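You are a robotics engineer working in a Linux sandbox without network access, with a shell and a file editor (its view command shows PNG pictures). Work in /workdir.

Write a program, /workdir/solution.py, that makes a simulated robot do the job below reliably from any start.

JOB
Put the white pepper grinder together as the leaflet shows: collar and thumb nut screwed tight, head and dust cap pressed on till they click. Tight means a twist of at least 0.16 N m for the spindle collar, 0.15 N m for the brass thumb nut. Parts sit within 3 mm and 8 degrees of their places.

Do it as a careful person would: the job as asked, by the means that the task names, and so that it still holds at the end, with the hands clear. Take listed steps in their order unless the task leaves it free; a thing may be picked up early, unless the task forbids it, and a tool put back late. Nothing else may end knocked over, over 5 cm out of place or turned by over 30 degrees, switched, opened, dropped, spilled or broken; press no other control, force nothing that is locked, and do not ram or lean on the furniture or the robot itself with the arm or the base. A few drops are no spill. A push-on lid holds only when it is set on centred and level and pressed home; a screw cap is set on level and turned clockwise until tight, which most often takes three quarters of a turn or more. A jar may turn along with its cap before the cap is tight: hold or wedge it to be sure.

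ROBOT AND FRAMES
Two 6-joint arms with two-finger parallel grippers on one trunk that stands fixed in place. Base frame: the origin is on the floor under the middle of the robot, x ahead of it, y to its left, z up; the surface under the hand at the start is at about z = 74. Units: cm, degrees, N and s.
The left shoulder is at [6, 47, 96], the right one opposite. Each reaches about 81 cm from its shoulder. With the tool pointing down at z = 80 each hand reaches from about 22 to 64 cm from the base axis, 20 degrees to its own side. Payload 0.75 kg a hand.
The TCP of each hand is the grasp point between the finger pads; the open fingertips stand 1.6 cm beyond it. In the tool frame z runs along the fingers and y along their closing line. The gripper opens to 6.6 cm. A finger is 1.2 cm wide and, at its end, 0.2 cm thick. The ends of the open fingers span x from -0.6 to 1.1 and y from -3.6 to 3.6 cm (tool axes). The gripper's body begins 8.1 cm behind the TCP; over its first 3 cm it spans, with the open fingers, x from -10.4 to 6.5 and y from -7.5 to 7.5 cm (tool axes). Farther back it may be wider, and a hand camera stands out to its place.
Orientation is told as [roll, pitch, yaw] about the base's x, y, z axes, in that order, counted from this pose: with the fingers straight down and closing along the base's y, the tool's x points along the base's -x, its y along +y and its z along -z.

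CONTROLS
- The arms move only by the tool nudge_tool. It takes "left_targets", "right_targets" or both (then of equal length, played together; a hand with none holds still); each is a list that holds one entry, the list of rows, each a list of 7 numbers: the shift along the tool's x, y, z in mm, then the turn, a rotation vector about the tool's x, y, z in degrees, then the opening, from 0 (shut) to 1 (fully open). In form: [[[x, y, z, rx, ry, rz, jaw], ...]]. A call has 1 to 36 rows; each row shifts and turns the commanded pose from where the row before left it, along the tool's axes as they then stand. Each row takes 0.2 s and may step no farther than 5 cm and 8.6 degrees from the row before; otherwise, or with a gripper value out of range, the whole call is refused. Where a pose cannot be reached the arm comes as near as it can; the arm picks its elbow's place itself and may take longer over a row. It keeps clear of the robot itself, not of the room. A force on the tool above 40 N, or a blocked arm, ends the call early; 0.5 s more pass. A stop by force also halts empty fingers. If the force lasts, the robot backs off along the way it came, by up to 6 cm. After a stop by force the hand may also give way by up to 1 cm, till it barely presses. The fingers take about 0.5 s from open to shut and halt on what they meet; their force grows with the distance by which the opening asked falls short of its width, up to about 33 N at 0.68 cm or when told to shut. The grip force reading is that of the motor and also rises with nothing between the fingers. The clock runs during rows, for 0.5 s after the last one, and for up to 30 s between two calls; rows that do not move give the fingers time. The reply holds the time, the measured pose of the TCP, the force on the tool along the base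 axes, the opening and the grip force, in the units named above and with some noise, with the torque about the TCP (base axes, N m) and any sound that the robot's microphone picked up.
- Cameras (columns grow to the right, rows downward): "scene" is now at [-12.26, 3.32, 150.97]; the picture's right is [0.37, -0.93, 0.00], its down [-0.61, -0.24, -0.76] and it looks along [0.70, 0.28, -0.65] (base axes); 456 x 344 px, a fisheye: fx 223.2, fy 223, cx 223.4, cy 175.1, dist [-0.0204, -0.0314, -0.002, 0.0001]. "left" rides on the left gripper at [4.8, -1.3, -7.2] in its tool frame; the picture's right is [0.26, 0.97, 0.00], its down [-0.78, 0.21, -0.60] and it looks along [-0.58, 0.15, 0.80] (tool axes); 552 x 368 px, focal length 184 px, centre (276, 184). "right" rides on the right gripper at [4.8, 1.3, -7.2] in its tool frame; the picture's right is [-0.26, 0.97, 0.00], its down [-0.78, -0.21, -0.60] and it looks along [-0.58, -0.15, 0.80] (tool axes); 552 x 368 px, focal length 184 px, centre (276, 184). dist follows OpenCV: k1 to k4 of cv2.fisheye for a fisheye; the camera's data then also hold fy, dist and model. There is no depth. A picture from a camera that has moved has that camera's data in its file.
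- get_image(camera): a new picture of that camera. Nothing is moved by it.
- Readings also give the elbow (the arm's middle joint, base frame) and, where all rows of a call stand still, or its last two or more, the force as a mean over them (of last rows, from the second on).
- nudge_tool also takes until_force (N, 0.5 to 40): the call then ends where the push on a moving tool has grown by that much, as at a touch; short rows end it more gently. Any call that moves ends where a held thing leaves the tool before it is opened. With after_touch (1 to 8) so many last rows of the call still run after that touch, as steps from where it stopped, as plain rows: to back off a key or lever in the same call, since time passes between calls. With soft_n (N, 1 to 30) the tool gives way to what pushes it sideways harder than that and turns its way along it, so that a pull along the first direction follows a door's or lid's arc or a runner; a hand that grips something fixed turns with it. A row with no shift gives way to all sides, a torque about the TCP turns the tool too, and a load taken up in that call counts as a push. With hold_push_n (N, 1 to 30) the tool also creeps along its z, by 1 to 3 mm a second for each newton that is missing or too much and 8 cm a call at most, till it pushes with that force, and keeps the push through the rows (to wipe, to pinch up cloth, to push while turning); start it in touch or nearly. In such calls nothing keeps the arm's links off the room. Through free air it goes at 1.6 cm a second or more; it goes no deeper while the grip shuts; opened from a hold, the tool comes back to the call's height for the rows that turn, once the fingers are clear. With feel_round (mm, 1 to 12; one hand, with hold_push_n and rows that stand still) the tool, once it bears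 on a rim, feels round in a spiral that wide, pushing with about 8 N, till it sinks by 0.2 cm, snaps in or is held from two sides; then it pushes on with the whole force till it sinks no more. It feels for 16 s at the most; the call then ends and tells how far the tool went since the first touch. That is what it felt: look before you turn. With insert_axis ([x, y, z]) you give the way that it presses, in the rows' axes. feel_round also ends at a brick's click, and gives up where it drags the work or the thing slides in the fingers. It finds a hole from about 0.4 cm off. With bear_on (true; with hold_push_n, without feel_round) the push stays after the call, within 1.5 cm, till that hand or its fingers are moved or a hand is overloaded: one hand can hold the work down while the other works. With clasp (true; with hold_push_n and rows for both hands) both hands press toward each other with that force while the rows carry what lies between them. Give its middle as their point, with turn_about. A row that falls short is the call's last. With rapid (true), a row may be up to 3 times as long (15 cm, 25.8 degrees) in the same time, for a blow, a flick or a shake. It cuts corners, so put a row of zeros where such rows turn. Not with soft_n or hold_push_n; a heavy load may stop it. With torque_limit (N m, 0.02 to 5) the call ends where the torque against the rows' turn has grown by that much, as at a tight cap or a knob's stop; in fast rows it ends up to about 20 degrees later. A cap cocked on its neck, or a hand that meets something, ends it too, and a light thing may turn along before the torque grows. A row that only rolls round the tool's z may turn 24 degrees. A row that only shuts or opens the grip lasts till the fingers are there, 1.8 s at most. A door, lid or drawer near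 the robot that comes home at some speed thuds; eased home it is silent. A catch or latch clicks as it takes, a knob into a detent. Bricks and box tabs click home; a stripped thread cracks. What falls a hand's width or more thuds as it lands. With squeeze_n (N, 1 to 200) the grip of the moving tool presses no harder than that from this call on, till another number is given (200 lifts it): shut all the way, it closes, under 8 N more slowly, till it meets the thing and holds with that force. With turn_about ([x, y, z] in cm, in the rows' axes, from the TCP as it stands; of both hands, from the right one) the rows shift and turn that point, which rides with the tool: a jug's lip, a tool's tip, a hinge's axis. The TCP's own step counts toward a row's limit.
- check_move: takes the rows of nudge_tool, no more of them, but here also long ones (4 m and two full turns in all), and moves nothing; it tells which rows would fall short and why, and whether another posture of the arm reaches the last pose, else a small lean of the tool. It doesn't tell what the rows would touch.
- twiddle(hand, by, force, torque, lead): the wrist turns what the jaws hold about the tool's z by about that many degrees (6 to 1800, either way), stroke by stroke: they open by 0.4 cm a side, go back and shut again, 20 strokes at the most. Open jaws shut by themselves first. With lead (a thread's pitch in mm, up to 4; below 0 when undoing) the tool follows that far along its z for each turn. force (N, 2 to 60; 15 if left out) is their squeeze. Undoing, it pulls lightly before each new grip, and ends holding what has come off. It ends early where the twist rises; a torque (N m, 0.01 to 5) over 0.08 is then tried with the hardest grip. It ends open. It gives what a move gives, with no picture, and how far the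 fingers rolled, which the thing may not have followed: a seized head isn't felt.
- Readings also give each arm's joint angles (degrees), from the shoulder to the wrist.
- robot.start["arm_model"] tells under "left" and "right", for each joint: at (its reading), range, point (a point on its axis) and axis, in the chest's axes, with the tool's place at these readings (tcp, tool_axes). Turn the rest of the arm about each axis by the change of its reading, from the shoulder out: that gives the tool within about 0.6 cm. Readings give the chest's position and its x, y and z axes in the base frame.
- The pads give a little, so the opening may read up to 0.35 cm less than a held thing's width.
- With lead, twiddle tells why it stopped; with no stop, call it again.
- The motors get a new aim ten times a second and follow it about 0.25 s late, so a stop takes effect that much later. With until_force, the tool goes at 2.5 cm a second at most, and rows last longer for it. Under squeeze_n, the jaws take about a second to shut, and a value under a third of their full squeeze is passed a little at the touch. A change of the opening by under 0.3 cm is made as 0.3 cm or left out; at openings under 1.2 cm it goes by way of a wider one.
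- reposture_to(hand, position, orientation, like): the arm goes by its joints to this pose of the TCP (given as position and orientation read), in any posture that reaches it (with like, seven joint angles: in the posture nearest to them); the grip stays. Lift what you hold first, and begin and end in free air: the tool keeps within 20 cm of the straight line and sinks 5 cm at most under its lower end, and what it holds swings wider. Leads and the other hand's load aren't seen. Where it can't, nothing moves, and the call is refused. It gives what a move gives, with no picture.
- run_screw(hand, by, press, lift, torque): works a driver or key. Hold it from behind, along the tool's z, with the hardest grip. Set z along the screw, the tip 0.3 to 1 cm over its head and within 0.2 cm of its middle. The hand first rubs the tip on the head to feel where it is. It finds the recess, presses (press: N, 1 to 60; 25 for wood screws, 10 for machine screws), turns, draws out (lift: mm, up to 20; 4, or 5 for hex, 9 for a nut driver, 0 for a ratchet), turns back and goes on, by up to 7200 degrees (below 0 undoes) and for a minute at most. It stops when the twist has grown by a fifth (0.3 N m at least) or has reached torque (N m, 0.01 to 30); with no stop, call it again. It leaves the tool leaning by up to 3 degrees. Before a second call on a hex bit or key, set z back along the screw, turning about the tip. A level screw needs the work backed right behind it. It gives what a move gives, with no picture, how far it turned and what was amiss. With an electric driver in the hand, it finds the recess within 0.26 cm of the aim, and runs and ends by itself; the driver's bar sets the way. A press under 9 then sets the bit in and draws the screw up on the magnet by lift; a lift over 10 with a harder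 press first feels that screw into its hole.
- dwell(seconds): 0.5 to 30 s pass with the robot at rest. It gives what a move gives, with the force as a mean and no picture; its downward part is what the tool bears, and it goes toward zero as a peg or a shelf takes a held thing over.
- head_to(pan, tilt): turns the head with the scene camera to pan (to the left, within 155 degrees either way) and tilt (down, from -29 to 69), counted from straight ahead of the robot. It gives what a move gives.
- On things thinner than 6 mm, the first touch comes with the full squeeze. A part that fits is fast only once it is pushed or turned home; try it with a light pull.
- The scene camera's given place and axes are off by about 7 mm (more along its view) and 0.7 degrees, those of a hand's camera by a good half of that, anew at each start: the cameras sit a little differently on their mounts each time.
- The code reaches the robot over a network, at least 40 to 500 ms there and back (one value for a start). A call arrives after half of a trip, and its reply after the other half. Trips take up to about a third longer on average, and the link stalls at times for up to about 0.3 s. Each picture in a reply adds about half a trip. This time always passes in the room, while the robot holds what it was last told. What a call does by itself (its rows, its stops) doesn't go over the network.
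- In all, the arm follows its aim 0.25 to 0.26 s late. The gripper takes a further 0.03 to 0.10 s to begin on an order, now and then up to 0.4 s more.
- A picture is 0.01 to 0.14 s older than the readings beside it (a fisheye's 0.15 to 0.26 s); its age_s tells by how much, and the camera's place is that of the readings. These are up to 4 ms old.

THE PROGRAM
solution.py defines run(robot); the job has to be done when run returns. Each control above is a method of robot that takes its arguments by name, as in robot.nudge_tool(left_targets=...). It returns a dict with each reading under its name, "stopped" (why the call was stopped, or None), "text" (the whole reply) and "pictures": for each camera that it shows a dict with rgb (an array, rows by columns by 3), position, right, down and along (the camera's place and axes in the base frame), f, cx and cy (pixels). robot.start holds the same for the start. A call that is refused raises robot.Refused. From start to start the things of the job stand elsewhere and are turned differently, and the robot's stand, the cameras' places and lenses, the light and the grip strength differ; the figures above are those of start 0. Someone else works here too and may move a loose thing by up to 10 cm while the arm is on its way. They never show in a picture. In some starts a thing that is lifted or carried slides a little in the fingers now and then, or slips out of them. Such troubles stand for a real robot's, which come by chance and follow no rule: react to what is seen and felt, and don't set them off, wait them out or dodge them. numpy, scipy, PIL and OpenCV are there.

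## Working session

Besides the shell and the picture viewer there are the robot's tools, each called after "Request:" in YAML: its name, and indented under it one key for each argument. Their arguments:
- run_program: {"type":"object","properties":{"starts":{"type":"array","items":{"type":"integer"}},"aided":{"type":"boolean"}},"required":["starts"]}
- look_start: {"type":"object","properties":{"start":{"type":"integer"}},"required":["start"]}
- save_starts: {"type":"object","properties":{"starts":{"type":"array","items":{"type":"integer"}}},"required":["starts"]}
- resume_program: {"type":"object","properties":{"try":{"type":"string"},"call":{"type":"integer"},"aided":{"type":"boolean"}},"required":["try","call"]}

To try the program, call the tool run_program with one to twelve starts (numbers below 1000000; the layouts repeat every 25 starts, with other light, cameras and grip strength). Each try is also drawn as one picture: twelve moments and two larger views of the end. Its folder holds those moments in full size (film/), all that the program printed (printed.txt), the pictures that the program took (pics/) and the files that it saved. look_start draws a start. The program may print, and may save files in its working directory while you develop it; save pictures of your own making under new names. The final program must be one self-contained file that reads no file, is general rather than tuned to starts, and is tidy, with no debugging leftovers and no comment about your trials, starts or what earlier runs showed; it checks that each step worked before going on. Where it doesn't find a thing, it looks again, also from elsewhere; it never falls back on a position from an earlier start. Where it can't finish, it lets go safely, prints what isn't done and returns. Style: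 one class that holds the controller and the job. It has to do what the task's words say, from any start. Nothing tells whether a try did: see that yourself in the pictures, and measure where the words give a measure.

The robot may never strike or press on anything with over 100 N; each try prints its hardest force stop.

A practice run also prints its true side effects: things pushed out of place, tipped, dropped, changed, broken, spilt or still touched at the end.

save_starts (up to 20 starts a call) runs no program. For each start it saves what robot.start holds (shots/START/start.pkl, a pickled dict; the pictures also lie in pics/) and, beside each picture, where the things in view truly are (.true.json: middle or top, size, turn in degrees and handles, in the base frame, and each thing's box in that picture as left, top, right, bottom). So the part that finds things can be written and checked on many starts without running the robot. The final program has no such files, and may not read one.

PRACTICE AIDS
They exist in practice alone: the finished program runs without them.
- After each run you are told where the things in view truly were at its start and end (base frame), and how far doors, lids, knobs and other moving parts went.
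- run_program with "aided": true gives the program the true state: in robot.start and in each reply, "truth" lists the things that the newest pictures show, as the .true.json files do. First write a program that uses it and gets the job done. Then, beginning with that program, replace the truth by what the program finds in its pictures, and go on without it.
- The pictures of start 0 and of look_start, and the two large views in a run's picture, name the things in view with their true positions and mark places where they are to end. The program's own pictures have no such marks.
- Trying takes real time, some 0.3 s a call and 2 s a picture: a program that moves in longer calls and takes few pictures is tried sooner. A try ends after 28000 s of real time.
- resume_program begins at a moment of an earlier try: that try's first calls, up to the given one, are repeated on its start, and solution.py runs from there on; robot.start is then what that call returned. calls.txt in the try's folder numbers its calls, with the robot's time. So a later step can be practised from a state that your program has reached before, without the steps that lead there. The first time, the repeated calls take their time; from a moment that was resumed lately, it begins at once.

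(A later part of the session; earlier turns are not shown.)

Request:
run_program:
  starts: [380,13,14,15]

```text
start 380: the program ran to its end; ended at 1269 s after 586 calls; force stops 0; side effects: none; picture: runs/049_start380/film.png
truly, at the start (base frame, cm): white pepper jar middle [48.8, 2.8, 78.8], turned 168.0 degrees; coil spring middle [52.2, 29.0, 74.9], turned 89.0 degrees; cone burr middle [60.2, 28.9, 75.2], turned 89.0 degrees; ring burr middle [60.1, 20.4, 75.5], turned 89.0 degrees; spindle collar middle [52.1, 20.5, 77.7], turned 89.0 degrees; grinder head middle [52.2, -23.0, 76.2], turned 103.0 degrees; brass thumb nut middle [57.9, -30.4, 75.1], turned 103.0 degrees; dust cap middle [60.4, -21.1, 75.9], turned 103.0 degrees; teal tray middle [56.1, 24.4, 74.7], turned -91.0 degrees
truly, at the end (base frame, cm): white pepper jar middle [32.4, -0.8, 78.8], turned 150.0 degrees; spindle collar middle [32.4, -0.8, 85.7], turned 56.0 degrees; grinder head middle [32.4, -0.8, 86.1], turned 130.0 degrees; dust cap middle [32.4, -0.8, 88.5], turned 137.0 degrees; teal tray middle [56.1, 24.4, 74.7], turned -91.0 degrees; purple tray middle [56.9, -26.0, 74.7], turned -77.0 degrees; leaflet middle [80.2, -2.4, 87.3], turned -90.0 degrees
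The grinder is assembled.

start 13: the program ran to its end; ended at 1250 s after 595 calls; force stops 0; side effects: none; picture: runs/049_start13/film.png
truly, at the start (base frame, cm): white pepper jar middle [53.4, 9.6, 78.8], turned 56.0 degrees; coil spring middle [52.5, 39.7, 74.9], turned 80.0 degrees; cone burr middle [60.4, 38.4, 75.2], turned 80.0 degrees; ring burr middle [58.9, 30.0, 75.5], turned 80.0 degrees; spindle collar middle [51.1, 31.4, 77.7], turned 80.0 degrees; grinder head middle [52.1, -11.8, 76.2], turned 80.0 degrees; brass thumb nut middle [54.5, -20.8, 75.1], turned 80.0 degrees; dust cap middle [60.5, -13.2, 75.9], turned 80.0 degrees; teal tray middle [55.7, 34.6, 74.7], turned -100.0 degrees; purple tray middle [55.3, -16.4, 74.7], turned -100.0 degrees
truly, at the end (base frame, cm): white pepper jar middle [33.6, 0.0, 78.8], turned 32.0 degrees; spindle collar middle [33.6, 0.0, 85.7], turned 37.0 degrees; grinder head middle [33.6, 0.0, 86.1], turned 116.0 degrees; dust cap middle [33.6, 0.0, 88.5], turned 110.0 degrees; purple tray middle [55.3, -16.4, 74.7], turned -100.0 degrees; teal tray middle [55.7, 34.6, 74.7], turned -100.0 degrees; leaflet middle [80.9, 15.2, 87.3], turned -96.0 degrees
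The grinder is assembled.

start 14: the program ran to its end; ended at 1123 s after 564 calls; force stops 0; side effects: none; picture: runs/049_start14/film.png
truly, at the start (base frame, cm): white pepper jar middle [51.8, -4.6, 78.8], turned 76.0 degrees; cone burr middle [59.1, 32.3, 75.2], turned 86.0 degrees; ring burr middle [58.6, 23.8, 75.5], turned 86.0 degrees; spindle collar middle [50.6, 24.4, 77.7], turned 86.0 degrees; grinder head middle [54.5, -19.1, 76.2], turned 105.0 degrees; brass thumb nut middle [60.6, -26.3, 75.1], turned 105.0 degrees; dust cap middle [62.7, -16.9, 75.9], turned 105.0 degrees; purple tray middle [59.4, -21.9, 74.7], turned -75.0 degrees
truly, at the end (base frame, cm): white pepper jar middle [34.2, 0.1, 78.8], turned 89.0 degrees; spindle collar middle [34.2, 0.1, 85.7], turned 35.0 degrees; grinder head middle [34.2, 0.1, 86.1], turned 129.0 degrees; dust cap middle [34.2, 0.1, 88.5], turned 136.0 degrees; teal tray middle [54.9, 28.1, 74.7], turned -94.0 degrees; purple tray middle [59.4, -21.9, 74.7], turned -75.0 degrees
The grinder is assembled.

start 15: the program ran to its end; ended at 1160 s after 562 calls; force stops 0; side effects: none; picture: runs/049_start15/film.png
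truly, at the start (base frame, cm): white pepper jar middle [52.4, -4.5, 78.8], turned -165.0 degrees; cone burr middle [58.6, 24.8, 75.2], turned 86.0 degrees; ring burr middle [58.1, 16.4, 75.5], turned 86.0 degrees; spindle collar middle [50.1, 16.9, 77.7], turned 86.0 degrees; grinder head middle [50.4, -20.3, 76.2], turned 92.0 degrees; brass thumb nut middle [54.8, -28.6, 75.1], turned 92.0 degrees; dust cap middle [58.9, -19.9, 75.9], turned 92.0 degrees; purple tray middle [54.6, -24.1, 74.7], turned -88.0 degrees; teal tray middle [54.4, 20.6, 74.7], turned -94.0 degrees
truly, at the end (base frame, cm): white pepper jar middle [33.4, 0.6, 78.8], turned -150.0 degrees; spindle collar middle [33.4, 0.6, 85.7], turned 60.0 degrees; grinder head middle [33.4, 0.6, 86.1], turned 156.0 degrees; dust cap middle [33.4, 0.6, 88.5], turned 125.0 degrees; teal tray middle [54.4, 20.6, 74.7], turned -94.0 degrees; purple tray middle [54.6, -24.1, 74.7], turned -88.0 degrees; leaflet middle [81.0, -4.6, 87.3], turned -87.0 degrees
The grinder is assembled.
```

```bash
cd /workdir; sed -n 530,985p solution.py
```

```text
        if self.parent[name]:
            base, per_term = self.thing(self.parent[name])
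        else:
            base, per_term = np.eye(4), np.zeros((6, len(self.state)))
        pose = base @ self.anchor[name] @ small_motion(self.state[self.slots[name]])
        per_term[:, self.slots[name]] = twists(pose)
        return pose, per_term

    def pose(self, name):
        return self.thing(name)[0]

    def root(self, name):
        """The part that a part is mounted on, or that part itself."""
        return self.root(self.parent[name]) if self.parent[name] in SHAPES else name

    def footing(self, name):
        """A part's frame, or a level frame under it if it is not upright."""
        pose = self.pose(name)
        return frame(ground_under(name, pose)) if self.fallen[name] else pose

    def known(self):
        return [name for name in self.parent if self.root(name) not in self.lost]

    def held(self, hand):
        return next((name for name in self.parent if self.parent[name] == hand), None)

    def camera(self, hand):
        """Frame of a hand's camera, and its twists per term of the state."""
        tool, per_term = self.thing(hand)
        mount = self.lens[hand]
        lens = tool @ frame(mount[:3, 3]) @ small_motion(self.term(hand, "mount"))
        per_term[:, self.slots[hand, "mount"]] = twists(lens)
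        return lens @ frame(axes=mount[:3, :3]), per_term

    def assume(self, name, pose, spread, parent=None):
        """Begins the estimate of a part anew, fixed to the world, a tool or another part."""
        self.anchor[name] = inverse(self.pose(parent)) @ pose if parent else pose
        self.parent[name] = parent
        if parent not in HANDS:
            self.fallen[name] = pose[2, 2] < 0.98
        self.lost.discard(name)
        slot = self.slots[name]
        self.state[slot], self.cov[slot], self.cov[:, slot] = 0, 0, 0
        self.cov[slot, slot] = np.diag(np.square(spread))

    def stand(self, name, spread=0.3):
        """Takes a part as standing on the table, near where it was thought to be."""
        self.assume(name, frame([*self.pose(name)[:2, 3], TABLE]), [spread, spread, 0.02, 0.1, 0.1, 0])

    def loosen(self, name, spread):
        slot = self.slots[name]
        self.cov[slot, slot] += np.diag(np.square(spread))

    def distrust(self, failures):
        """Allows for a false sighting having spoilt the calibration, and drops the parts that were only glimpsed."""
        for hand in HANDS:
            for key, share in (("base", 0.5 * failures), ("joint", 0.25), ("sag", 0.25)):
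                self.loosen((hand, key), np.multiply(CALIBRATION[key], share))
        self.lost |= self.unsure

    def age(self, hand):
        """Lets the local part of the calibration fade with the way that the arm has gone."""
        way = np.linalg.norm((self.joints[hand] - self.seen_at[hand]) * [1, 1, 0.7, 0.5, 0.5, 0.3])
        kept = np.exp(-way / 25)
        slot = self.slots[hand, "local"]
        self.state[slot] *= kept
        self.cov[slot] *= kept
        self.cov[:, slot] *= kept
        self.cov[slot, slot] += np.diag(np.square(CALIBRATION["local"])) * (1 - kept ** 2)
        self.seen_at[hand] = self.joints[hand]

    # ---------------------------------------------------------------- seeing

    def picture(self, hand):
        """A colour-balanced picture with its lens data, and a copy that shows only the peppercorns."""
        shot = self.robot.get_image(camera=hand)["pictures"][hand]
        for each in HANDS:
            self.age(each)
        view = {"hand": hand, "f": shot["f"], "centre": np.array([shot["cx"], shot["cy"]]) - 0.5,
                "rgb": np.asarray(shot["rgb"], np.float32), "blurred": {}}
        view["rgb"] = view["rgb"] * (128 / self.table_colour(view))
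        soft = self.blurred(view, 0.8)
        yellow = (soft[..., :2].min(2) - soft[..., 2]) / (soft.max(2) + 15)
        view["corns"] = dict(view, rgb=500 * yellow.clip(0.03, 0.22)[..., None], blurred={})
        return view

    def table_colour(self, view):
        """Colour of the bare table in this camera, by which its pictures are balanced; the trays are darker."""
        hand = view["hand"]
        camera = self.camera(hand)[0]
        points = np.mgrid[20:72:1.0, -45:45:1.0, TABLE:TABLE + 1].reshape(3, -1).T
        pixels, seen = project(view, carry(inverse(camera), points))
        seen[seen] = ~self.behind_fingers(points[seen], camera[:3, 3])
        if seen.sum() > 300:
            colours = sample(view["rgb"], pixels[seen])
            bright = colours.sum(1)
            first_guess = np.median(colours[bright >= np.percentile(bright, 70)], axis=0)
            balanced = colours / self.white.setdefault(hand, first_guess)
            bare = (balanced.min(1) > 0.87 * balanced.max(1)) & (bright > 0.5 * np.percentile(bright, 90))
            if bare.sum() > 300:
                self.white[hand] = np.median(colours[bare], axis=0)
        return self.white.get(hand, np.full(3, 128, np.float32))

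    def blurred(self, view, sigma):
        sigma = round(sigma * 2.5) / 2.5
        if sigma not in view["blurred"]:
            view["blurred"][sigma] = cv2.GaussianBlur(view["rgb"], (0, 0), sigma).reshape(view["rgb"].shape)
        return view["blurred"][sigma]

    def behind_fingers(self, points, eye):
        """Which points the fingers of either hand hide from the eye."""
        hidden = np.zeros(len(points), bool)
        for hand in HANDS:
            to_tool = inverse(self.tool(hand))
            gap = np.array([0, self.reading[hand + "_grip_width"] / 2, 0])
            for mirror in ([1, 1, 1], [1, -1, 1]):
                near = self.finger[:, :3] @ (carry(to_tool, eye) * mirror - gap) + self.finger[:, 3]
                far = (carry(to_tool, points) * mirror - gap) @ self.finger[:, :3].T + self.finger[:, 3]
                crossing = near / (near - far + 1e-12)
                enter = np.where(far < near, crossing, 0).max(1).clip(0)
                leave = np.where(far > near, crossing, 1).min(1).clip(None, 1)
                hidden |= enter < leave
        return hidden

    def behind_part(self, name, pose, points, eye, or_before=False):
        """Which points a part at this pose hides from the eye."""
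        points, eye = carry(inverse(pose), points), carry(inverse(pose), eye)
        radius, height = np.max(SHAPES[name]["outline"], axis=0)
        reach, rays = np.hypot(radius, height / 2), unit(eye - points)
        along = (([0, 0, height / 2] - points) * rays).sum(1)
        steps = along[:, None] + np.arange(-reach, reach, 0.06)
        trace = points[:, None] + rays[:, None] * steps[..., None]
        cells = np.stack([np.hypot(trace[..., 0], trace[..., 1]), trace[..., 2] + 0.5], -1) * 50
        solid = cv2.remap(self.solid[name], cells.astype(np.float32), None, cv2.INTER_NEAREST)
        return ((solid > 0) & ((steps > 0.04) | or_before)).any(1)

    def occluders(self, name, pose):
        """Poses of the parts that may hide a part at this pose; a stack that is lost goes along with it."""
        poses = {other: self.pose(other) for other in self.known()}
        if name in self.parent and self.root(name) in self.lost:
            motion = pose @ inverse(self.pose(name))
            stack = [other for other in self.parent if self.root(other) == self.root(name)]
            poses.update({other: motion @ self.pose(other) for other in stack})
        return {**poses, name: pose}

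    def visible(self, view, name, pose, points, outline_only=False):
        """Which points of a part, given in its own frame, the camera can see."""
        camera = self.camera(view["hand"])[0]
        points = carry(pose, points)
        seen = project(view, carry(inverse(camera), points))[1]
        seen &= ~self.behind_fingers(points, camera[:3, 3])
        for other, place in self.occluders(name, pose).items():
            if seen.any():
                or_before = outline_only and other == name
                seen[seen] = ~self.behind_part(other, place, points[seen], camera[:3, 3], or_before)
        return seen

    def edges(self, view, name, pose, more_rings=()):
        """Points and tangents of a part's visible edges, in its own frame."""
        shape = SHAPES[name]
        outline = np.array(shape["outline"], float)
        eye = carry(inverse(pose), self.camera(view["hand"])[0][:3, 3])
        per_cm = view["f"] / np.linalg.norm(eye) / 3
        points, tangents = [], []
        for radius, height in [*outline[shape["rings"]], *more_rings]:
            points.append(circle(radius, height, int(np.clip(2 * np.pi * radius * per_cm, 12, 64))))
            tangents.append(unit(np.cross([0, 0, 1], points[-1])))
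        for corner in shape["sides"]:
            (radius, height), (widening, rise) = outline[corner], outline[corner + 1] - outline[corner]
            cosine = (radius + widening / rise * (eye[2] - height)) / np.hypot(*eye[:2])
            if abs(cosine) < 0.95:
                count = int(np.clip(rise * per_cm * np.hypot(*eye[:2]) / np.linalg.norm(eye), 2, 14))
                for angle in np.arctan2(eye[1], eye[0]) + np.arccos(cosine) * np.array([-1, 1]):
                    outward = np.array([np.cos(angle), np.sin(angle), 0])
                    side = outward * widening + [0, 0, rise]
                    points.append(outward * radius + [0, 0, height] + np.outer((np.arange(count) + 0.5) / count, side))
                    tangents.append(np.tile(unit(side), (count, 1)))
        points, tangents = np.vstack(points), np.vstack(tangents)
        seen = self.visible(view, name, pose, points, outline_only=name == "jar")
        return points[seen], tangents[seen]

    def edge_geometry(self, view, relative, points, tangents):
        """Pixels and normals of edge points, and their shift per small motion of the thing."""
        local = carry(relative, points)
        pixels = project(view, local)[0]
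        along = unit(project(view, local + 0.01 * tangents @ relative[:3, :3].T)[0] - pixels)
        normals = np.c_[-along[:, 1], along[:, 0]]
        slope = np.c_[normals, -(normals * local[:, :2]).sum(1) / local[:, 2]] * view["f"] / local[:, 2:]
        slope = slope @ relative[:3, :3]
        return pixels, normals, np.c_[slope, np.cross(points, slope) * RAD]

    def edge_offsets(self, view, pixels, normals, window, sigma):
        """Distance along each normal to the likeliest edge in the picture, and its weight."""
        steps = np.arange(-window - 1, window + 1.01, 0.5)
        lines = pixels[:, None] + normals[:, None] * steps[:, None]
        beside = 2 * sigma * np.c_[normals[:, 1], -normals[:, 0]][:, None]
        profile = sum(sample(self.blurred(view, sigma), lines + k * beside) for k in (-1, 0, 1)) / 3
        contrast = np.linalg.norm(profile[:, 2:] - profile[:, :-2], axis=2) * sigma / 0.8
        before, here, after, steps = contrast[:, :-2], contrast[:, 1:-1], contrast[:, 2:], steps[2:-2]
        merit = ((here >= after) & (here > before)) * np.minimum(here, 25) * np.exp(-(steps / window) ** 2)
        best = np.arange(len(pixels)), merit.argmax(1)
        refine = (before - after)[best] / ((before - 2 * here + after)[best] - 1e-9)
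        offsets = steps[best[1]] + 0.25 * refine.clip(-1, 1)
        weights = (merit[best] > 2) * np.minimum(here[best] / 12, 1) / (1 + (4 * offsets / window) ** 2)
        return offsets, weights

    def best_match(self, view, relative, points, tangents, cov, sigma):
        """Searches the poses that the covariance allows for the one whose edges show best."""
        image = self.blurred(view, max(sigma, 1.2))
        normals = self.edge_geometry(view, relative, points, tangents)[1]
        values, vectors = np.linalg.eigh(cov)
        root = vectors * np.sqrt(values.clip(0))
        random = np.random.default_rng(0)
        draws = np.vstack([np.zeros(6), 1.4 * random.standard_normal((1500, 6))])
        for scatter in (0.45, 0.25, 0.12, 0):
            motions = draws @ root.T
            moved = points + motions[:, None, :3] + np.cross(motions[:, None, 3:] * RAD, points)
            pixels = project(view, carry(relative, moved))[0]
            contrast = np.linalg.norm(sample(image, pixels + normals) - sample(image, pixels - normals), axis=2)
            merit = (contrast / (contrast + 14)).mean(1) - 0.004 * (draws ** 2).sum(1)
            elite = draws[np.argsort(-merit)[:12]]
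            draws = np.vstack([elite, np.repeat(elite, 30, 0) + scatter * random.standard_normal((360, 6))])
        return root @ elite[0]

    def refine(self, view, relative, edges_at, motion, cov, sigma):
        """Fits a thing's small motion to the edges; gives it, its information and the fit's quality."""
        for window in (4, 3, 3, 2, 2):
            if window != 3:
                points, tangents = edges_at(motion)
            if len(points) < 10:
                return motion, np.zeros((6, 6)), np.zeros(6), 0
            pixels, normals, slope = self.edge_geometry(view, relative @ small_motion(motion), points, tangents)
            offsets, weights = self.edge_offsets(view, pixels, normals, window * max(1, sigma / 1.4), sigma)
            information = slope.T @ (slope * weights[:, None]) / sigma ** 2
            pull = slope.T @ (offsets * weights) / sigma ** 2 + information @ motion
            motion = cov @ np.linalg.solve(np.eye(6) + information @ cov, pull)
        return motion, information, pull, weights.mean()

    def relation(self, hand, name):
        """A thing's frame in a camera's, and its small motion per term of the state."""
        (pose, thing_terms), (camera, camera_terms) = self.thing(name), self.camera(hand)
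        return inverse(camera) @ pose, np.linalg.solve(twists(pose), thing_terms - camera_terms)

    def absorb(self, per_term, information, pull, floor):
        """Kalman update by a measured small motion, known no better than the floor allows."""
        spread = per_term @ self.cov @ per_term.T + np.diag(np.square(floor))
        gain = self.cov @ per_term.T @ np.linalg.inv(np.eye(6) + information @ spread)
        self.state += gain @ pull
        self.cov -= gain @ information @ per_term @ self.cov
        self.cov = (self.cov + self.cov.T) / 2

    def calibrate_mount(self, view):
        """Finds the camera's place on the hand from the outline of the open fingers."""
        hand, points, tangents, inside = view["hand"], [], [], []
        gap = np.array([0, self.reading[hand + "_grip_width"] / 2, 0])
        for mirror in ([1, 1, 1], [1, -1, 1]):
            for first, last, count in FINGER_EDGES:
                side = np.subtract(last, first)
                points.append((first + gap + np.outer((np.arange(count) + 0.7) / (count + 0.4), side)) * mirror)
                tangents.append(np.tile(unit(side) * mirror, (count, 1)))
                inside.append(np.tile((gap + [0, 0.3, 0]) * mirror, (count, 1)))
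        points, tangents, inside = np.vstack(points), np.vstack(tangents), np.vstack(inside)
        relative = self.relation(hand, hand)[0]
        pixels, normals, _ = self.edge_geometry(view, relative, points, tangents)
        normals *= np.sign(((pixels - project(view, carry(relative, inside))[0]) * normals).sum(1))[:, None]
        brightness, shift = np.log(self.blurred(view, 0.8).mean(2) + 10), np.zeros(3)
        for step, count, width in ((0.12, 13, 2.5), (0.04, 4, 1.5)):
            shifts = shift + step * np.mgrid[(slice(-count, count + 1),) * 3].reshape(3, -1).T
            pixels = project(view, carry(relative, points + shifts[:, None]))[0]
            contrast = sample(brightness, pixels + width * normals) - sample(brightness, pixels - width * normals)
            shift = shifts[contrast.clip(-0.2, 0.5).mean(1).argmax()]
        self.term(hand, "mount")[:3] -= shift
        relative, per_term = self.relation(hand, hand)
        _, information, pull, quality = self.refine(view, relative, lambda motion: (points, tangents), np.zeros(6),
                                                    per_term @ self.cov @ per_term.T, 0.8)
        self.absorb(per_term, information, pull, [0.01, 0.01, 0.02, 0.2, 0.2, 0.2])
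        return quality

    def measure(self, view, name, pose=None, spread=None):
        """Fits a part's edges near its estimate, or near a given pose; None if too little of it can show."""
        view = view["corns"] if name == "jar" else view
        if pose is None:
            pose, (relative, per_term) = self.pose(name), self.relation(view["hand"], name)
        else:
            relative, per_term = inverse(self.camera(view["hand"])[0]) @ pose, None
        cov = per_term @ self.cov @ per_term.T if spread is None else np.diag(np.square(spread))
        points, tangents = self.edges(view, name, pose)
        if len(points) < (30 if self.parent.get(name) == OTHER[view["hand"]] else 14):
            return None
        distance = np.linalg.norm(relative[:3, 3])
        sigma = max(0.8, SHAPES[name].get("grain", 0) * view["f"] / distance)
        floor = np.array([0.002 * distance] * 3 + [0.7, 0.7, 0]) * sigma / 0.8
        cov = cov + np.diag(floor ** 2)
        motion = self.best_match(view, relative, points, tangents, cov, sigma)
        motion, information, pull, quality = self.refine(
            view, relative, lambda motion: self.edges(view, name, pose @ small_motion(motion)), motion, cov, sigma)
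        return {"quality": quality, "surprise": motion @ np.linalg.solve(cov + 1e-9 * np.eye(6), motion),
                "pose": pose @ small_motion(motion), "update": (per_term, information, pull, floor)}

    def ways_to_rest(self, name, place):
        """Poses in which a part can rest at a place: on the ground, and on or against a rim that runs there."""
        radius = SHAPES[name]["patch"][0]
        ways = [(place[2], tilt) for tilt in (0, *TILTS[name])]
        if self.rims[np.linalg.norm(PLAN - place[:2], axis=2) < radius + 0.6].any():
            slant = np.arcsin(min(0.7 / radius, 0.7)) / RAD
            for end in {0, 180} & {0, *TILTS[name]}:
                ways += [(TRAY_RIM, end), (place[2], abs(end - slant))]
        return [resting(name, [*place[:2], height], tilt, yaw)
                for height, tilt in ways for yaw in range(0, 360 if tilt % 180 else 1, 30)]

    def measure_resting(self, view, name, guess):
        """Fits a part that rests on the ground as in a guess; gives the fit's quality and pose."""
        fit = self.measure(view, name, guess, on_ground(guess, 0.2 + 0.2 * SHAPES[name]["patch"][0]))
        if not fit:
            return 0, guess
        tilt, yaw = tilt_and_yaw(fit["pose"])
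        if level(guess) or lying(guess) or level(fit["pose"]):
            tilt = tilt_and_yaw(guess)[0]
        place = [*waist(name, fit["pose"])[:2], lowest(name, guess)]
        return fit["quality"], resting(name, place, tilt, yaw)

    def agreement(self, view, name, pose):
        """From -1 to 1 for each visible edge point of a part, how well the picture's lines run along it."""
        coils = SHAPES[name].get("coils", ())
        points, tangents = self.edges(view, name, pose, coils)
        if len(points) < 10:
            return np.zeros(1)
        pixels, normals, _ = self.edge_geometry(view, inverse(self.camera(view["hand"])[0]) @ pose, points, tangents)
        down, right = np.gradient(self.blurred(view, 0.4 if coils else 0.8), axis=(0, 1))
        tensor = np.dstack([product.mean(2) for product in (right ** 2, down ** 2, right * down)])
        (xx, yy, xy), (x, y) = sample(cv2.GaussianBlur(tensor, (0, 0), 1), pixels).T, normals.T
        return ((xx - yy) * (x ** 2 - y ** 2) + 4 * xy * x * y) / (xx + yy + 10)

    def hollow(self, view, name, pose):
        """From -1 to 1, how dark the opening in a part's foot is, as far as it faces the camera."""
        relative = inverse(self.camera(view["hand"])[0]) @ pose
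        pixels = project(view, carry(relative, circle(SHAPES[name]["outline"][0][0] / 2, 0, 12)))[0]
        facing = max(0, unit(relative[:3, 3]) @ relative[:3, 2])
        return facing * (1 - 2 * ramp(sample(view["rgb"], pixels).max(1).mean() / (0.25 + facing), 55, 112))

    # -------------------------------------------------------------- searching

    def trays(self, view):
        """Mask of the teal and the purple tray, with all that stands on them."""
        if "trays" not in view:
            soft = self.blurred(view, 1.2)
            red, green, blue = np.moveaxis(soft / (soft.max(2, keepdims=True) + 25), 2, 0)
            view["trays"] = np.zeros(red.shape, np.uint8)
            for coloured in (np.minimum(green, blue) - red > 0.17, (blue - green > 0.15) & (red - green > 0.04)):
                coloured = cv2.morphologyEx(np.uint8(coloured), cv2.MORPH_OPEN, np.ones((3, 3)))
                patches = cv2.findContours(coloured, cv2.RETR_EXTERNAL, cv2.CHAIN_APPROX_SIMPLE)[0]
                patches = [patch for patch in patches if cv2.contourArea(patch) > 250]
                if patches:
                    cv2.fillConvexPoly(view["trays"], cv2.convexHull(np.vstack(patches)), 1)
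        return view["trays"]

    def plan_view(self, view, image, height):
        """A level grid over the table, an image's values on it, and where the camera sees it."""
        camera = self.camera(view["hand"])[0]
        grid = np.dstack([PLAN, np.full(PLAN.shape[:2], height)])
        pixels, seen = project(view, carry(inverse(camera), grid))
        seen &= np.linalg.norm(grid - camera[:3, 3], axis=2) < 42
        seen[seen] = ~self.behind_fingers(grid[seen], camera[:3, 3])
        return grid, sample(image, pixels) * seen, seen

    def map_rims(self, view):
        """Notes where the trays' rims run, as far as the picture shows it."""
        _, low, seen_low = self.plan_view(view, self.trays(view), TABLE + 0.5)
        _, high, seen_high = self.plan_view(view, self.trays(view), TRAY_RIM)
        seen = cv2.erode(np.uint8(seen_low & seen_high), np.ones((9, 9))) > 0
        inside = low & high
        self.rims[seen] = (inside > cv2.erode(inside, disc(1)))[seen]

    def likeness(self, view, name):
        """How much each pixel has the colour of a part."""
        soft = self.blurred(view, 0.8)
        bright = soft.max(2) + 15
        if name == "head":
            return ramp((soft[..., 0] - soft[..., 1:].max(2)) / bright, 0.15, 0.35)
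        if name in ("nut", "jar"):
            yellow = (soft[..., :2].min(2) - soft[..., 2]) / bright
            return ramp(yellow, 0.15, 0.35) if name == "nut" else ramp(yellow, 0.06, 0.15)
        grey = 1 - ramp(np.ptp(soft, axis=2) / bright, 0.15, 0.3)
        if name == "collar":
            return grey * (1 - ramp(bright, 60, 85))
        if name == "cap":
            grey *= ramp(bright, 40, 60)
        # The other parts are as grey as the table: there they show only by their sharp edges.
        fine = np.log(bright) - cv2.GaussianBlur(np.log(bright), (0, 0), 2)
        fine = np.sqrt(cv2.GaussianBlur(fine ** 2, (0, 0), 1))
        sharp = ramp(fine / max(0.008, 2.5 * np.median(fine)), 1, 2.5)
        sharp *= cv2.erode(np.uint8((grey > 0.5) & (bright > 50)), disc(5))
        reach = int(2.1 * SHAPES[name]["patch"][0] ** 2) + 3
        filled = cv2.erode(cv2.dilate(sharp, disc(reach)), disc(reach + 2))
        return grey * np.maximum(filled, cv2.erode(self.trays(view), np.ones((5, 5))))

    def blobs(self, view, name, likeness, ground):
        """Places over the ground where the picture has a patch of a part's colour and size."""
        radius, middle = SHAPES[name]["patch"]
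        camera = self.camera(view["hand"])[0]
        grid, plan, seen = self.plan_view(view, likeness, ground + middle)
        plan = cv2.GaussianBlur(plan, (0, 0), radius / 0.45) - cv2.GaussianBlur(plan, (0, 0), radius / 0.2)
        peaks = (plan == cv2.dilate(plan, np.ones((7, 7)))) & (plan > 0.1) & seen
        places = grid[peaks][np.argsort(-plan[peaks])]
        for decoy in self.decoys:
            places = places[np.linalg.norm(places[:, :2] - decoy, axis=1) > 1.5]
        for other in self.known():
            if other != name and len(places):
                pose = self.pose(other)
                apart = np.linalg.norm(places[:, :2] - pose[:2, 3], axis=1) > SHAPES[other]["patch"][0] + radius / 2
                places = places[(apart | (pose[2, 3] > 79)) & ~self.behind_part(other, pose, places, camera[:3, 3])]
        return places[:5]

    def values_at(self, view, image, name, pose, points):
        """An image's values at those points, given in a part's frame, that the camera can see."""
        points = carry(pose, points[self.visible(view, name, pose, points)])
        pixels = project(view, carry(inverse(self.camera(view["hand"])[0]), points))[0]
        return sample(image, pixels) if len(pixels) else np.zeros(0)

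    def colour_match(self, view, name, pose, likeness):
        """By how much a part's surface has more of its colour than the ground around it, if both show."""
        camera = self.camera(view["hand"])[0]
        middle = carry(pose, [0, 0, length(name) / 2])
        around = middle * [1, 1, 0] + circle(SHAPES[name]["patch"][0] + 0.9, TRAY_FLOOR, 24)
        everything = np.vstack([carry(pose, faces(name))[::4], around])
        free = project(view, carry(inverse(camera), everything))[1] & ~self.behind_fingers(everything, camera[:3, 3])
        inside = self.values_at(view, likeness, name, pose, faces(name))
        outside = self.values_at(view, likeness, name, pose, carry(inverse(pose), around))
        if min(len(inside), len(outside)) < 6:
            return 0
        return (inside.mean() - np.sqrt(np.mean(outside ** 2))) * ramp(free.mean(), 0.6, 0.95)

    def support(self, view, place):
        """Height of the ground under a place."""
        pixels = project(view, carry(inverse(self.camera(view["hand"])[0]), [[*place[:2], TRAY_RIM - 0.5]]))[0]
        return TRAY_FLOOR if sample(self.trays(view), pixels).all() else TABLE

    def spot(self, view, name, ground=None):
        """The best pose for a part anywhere in a picture, on the table, a tray or a given level, and its score."""
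        likeness = self.likeness(view, name)
        best = 0, None
        for place in self.blobs(view, name, likeness, ground or TRAY_FLOOR):
            guesses = self.ways_to_rest(name, [*place[:2], ground or self.support(view, place)])
            for guess in guesses if name in self.unsure else guesses[:1]:
                quality, pose = self.measure_resting(view, name, guess)
                score = quality and quality * self.colour_match(view, name, pose, likeness)
                if score > best[0]:
                    best = score, pose
        return best

    def look(self, hand, seek=()):
        """Takes a picture and updates the parts in it; tells for each that should show whether it did.

        The jar counts as seen if two finished parts of the stack are. The parts to seek are
        searched for all over the picture if they are not at their places.
        """
```

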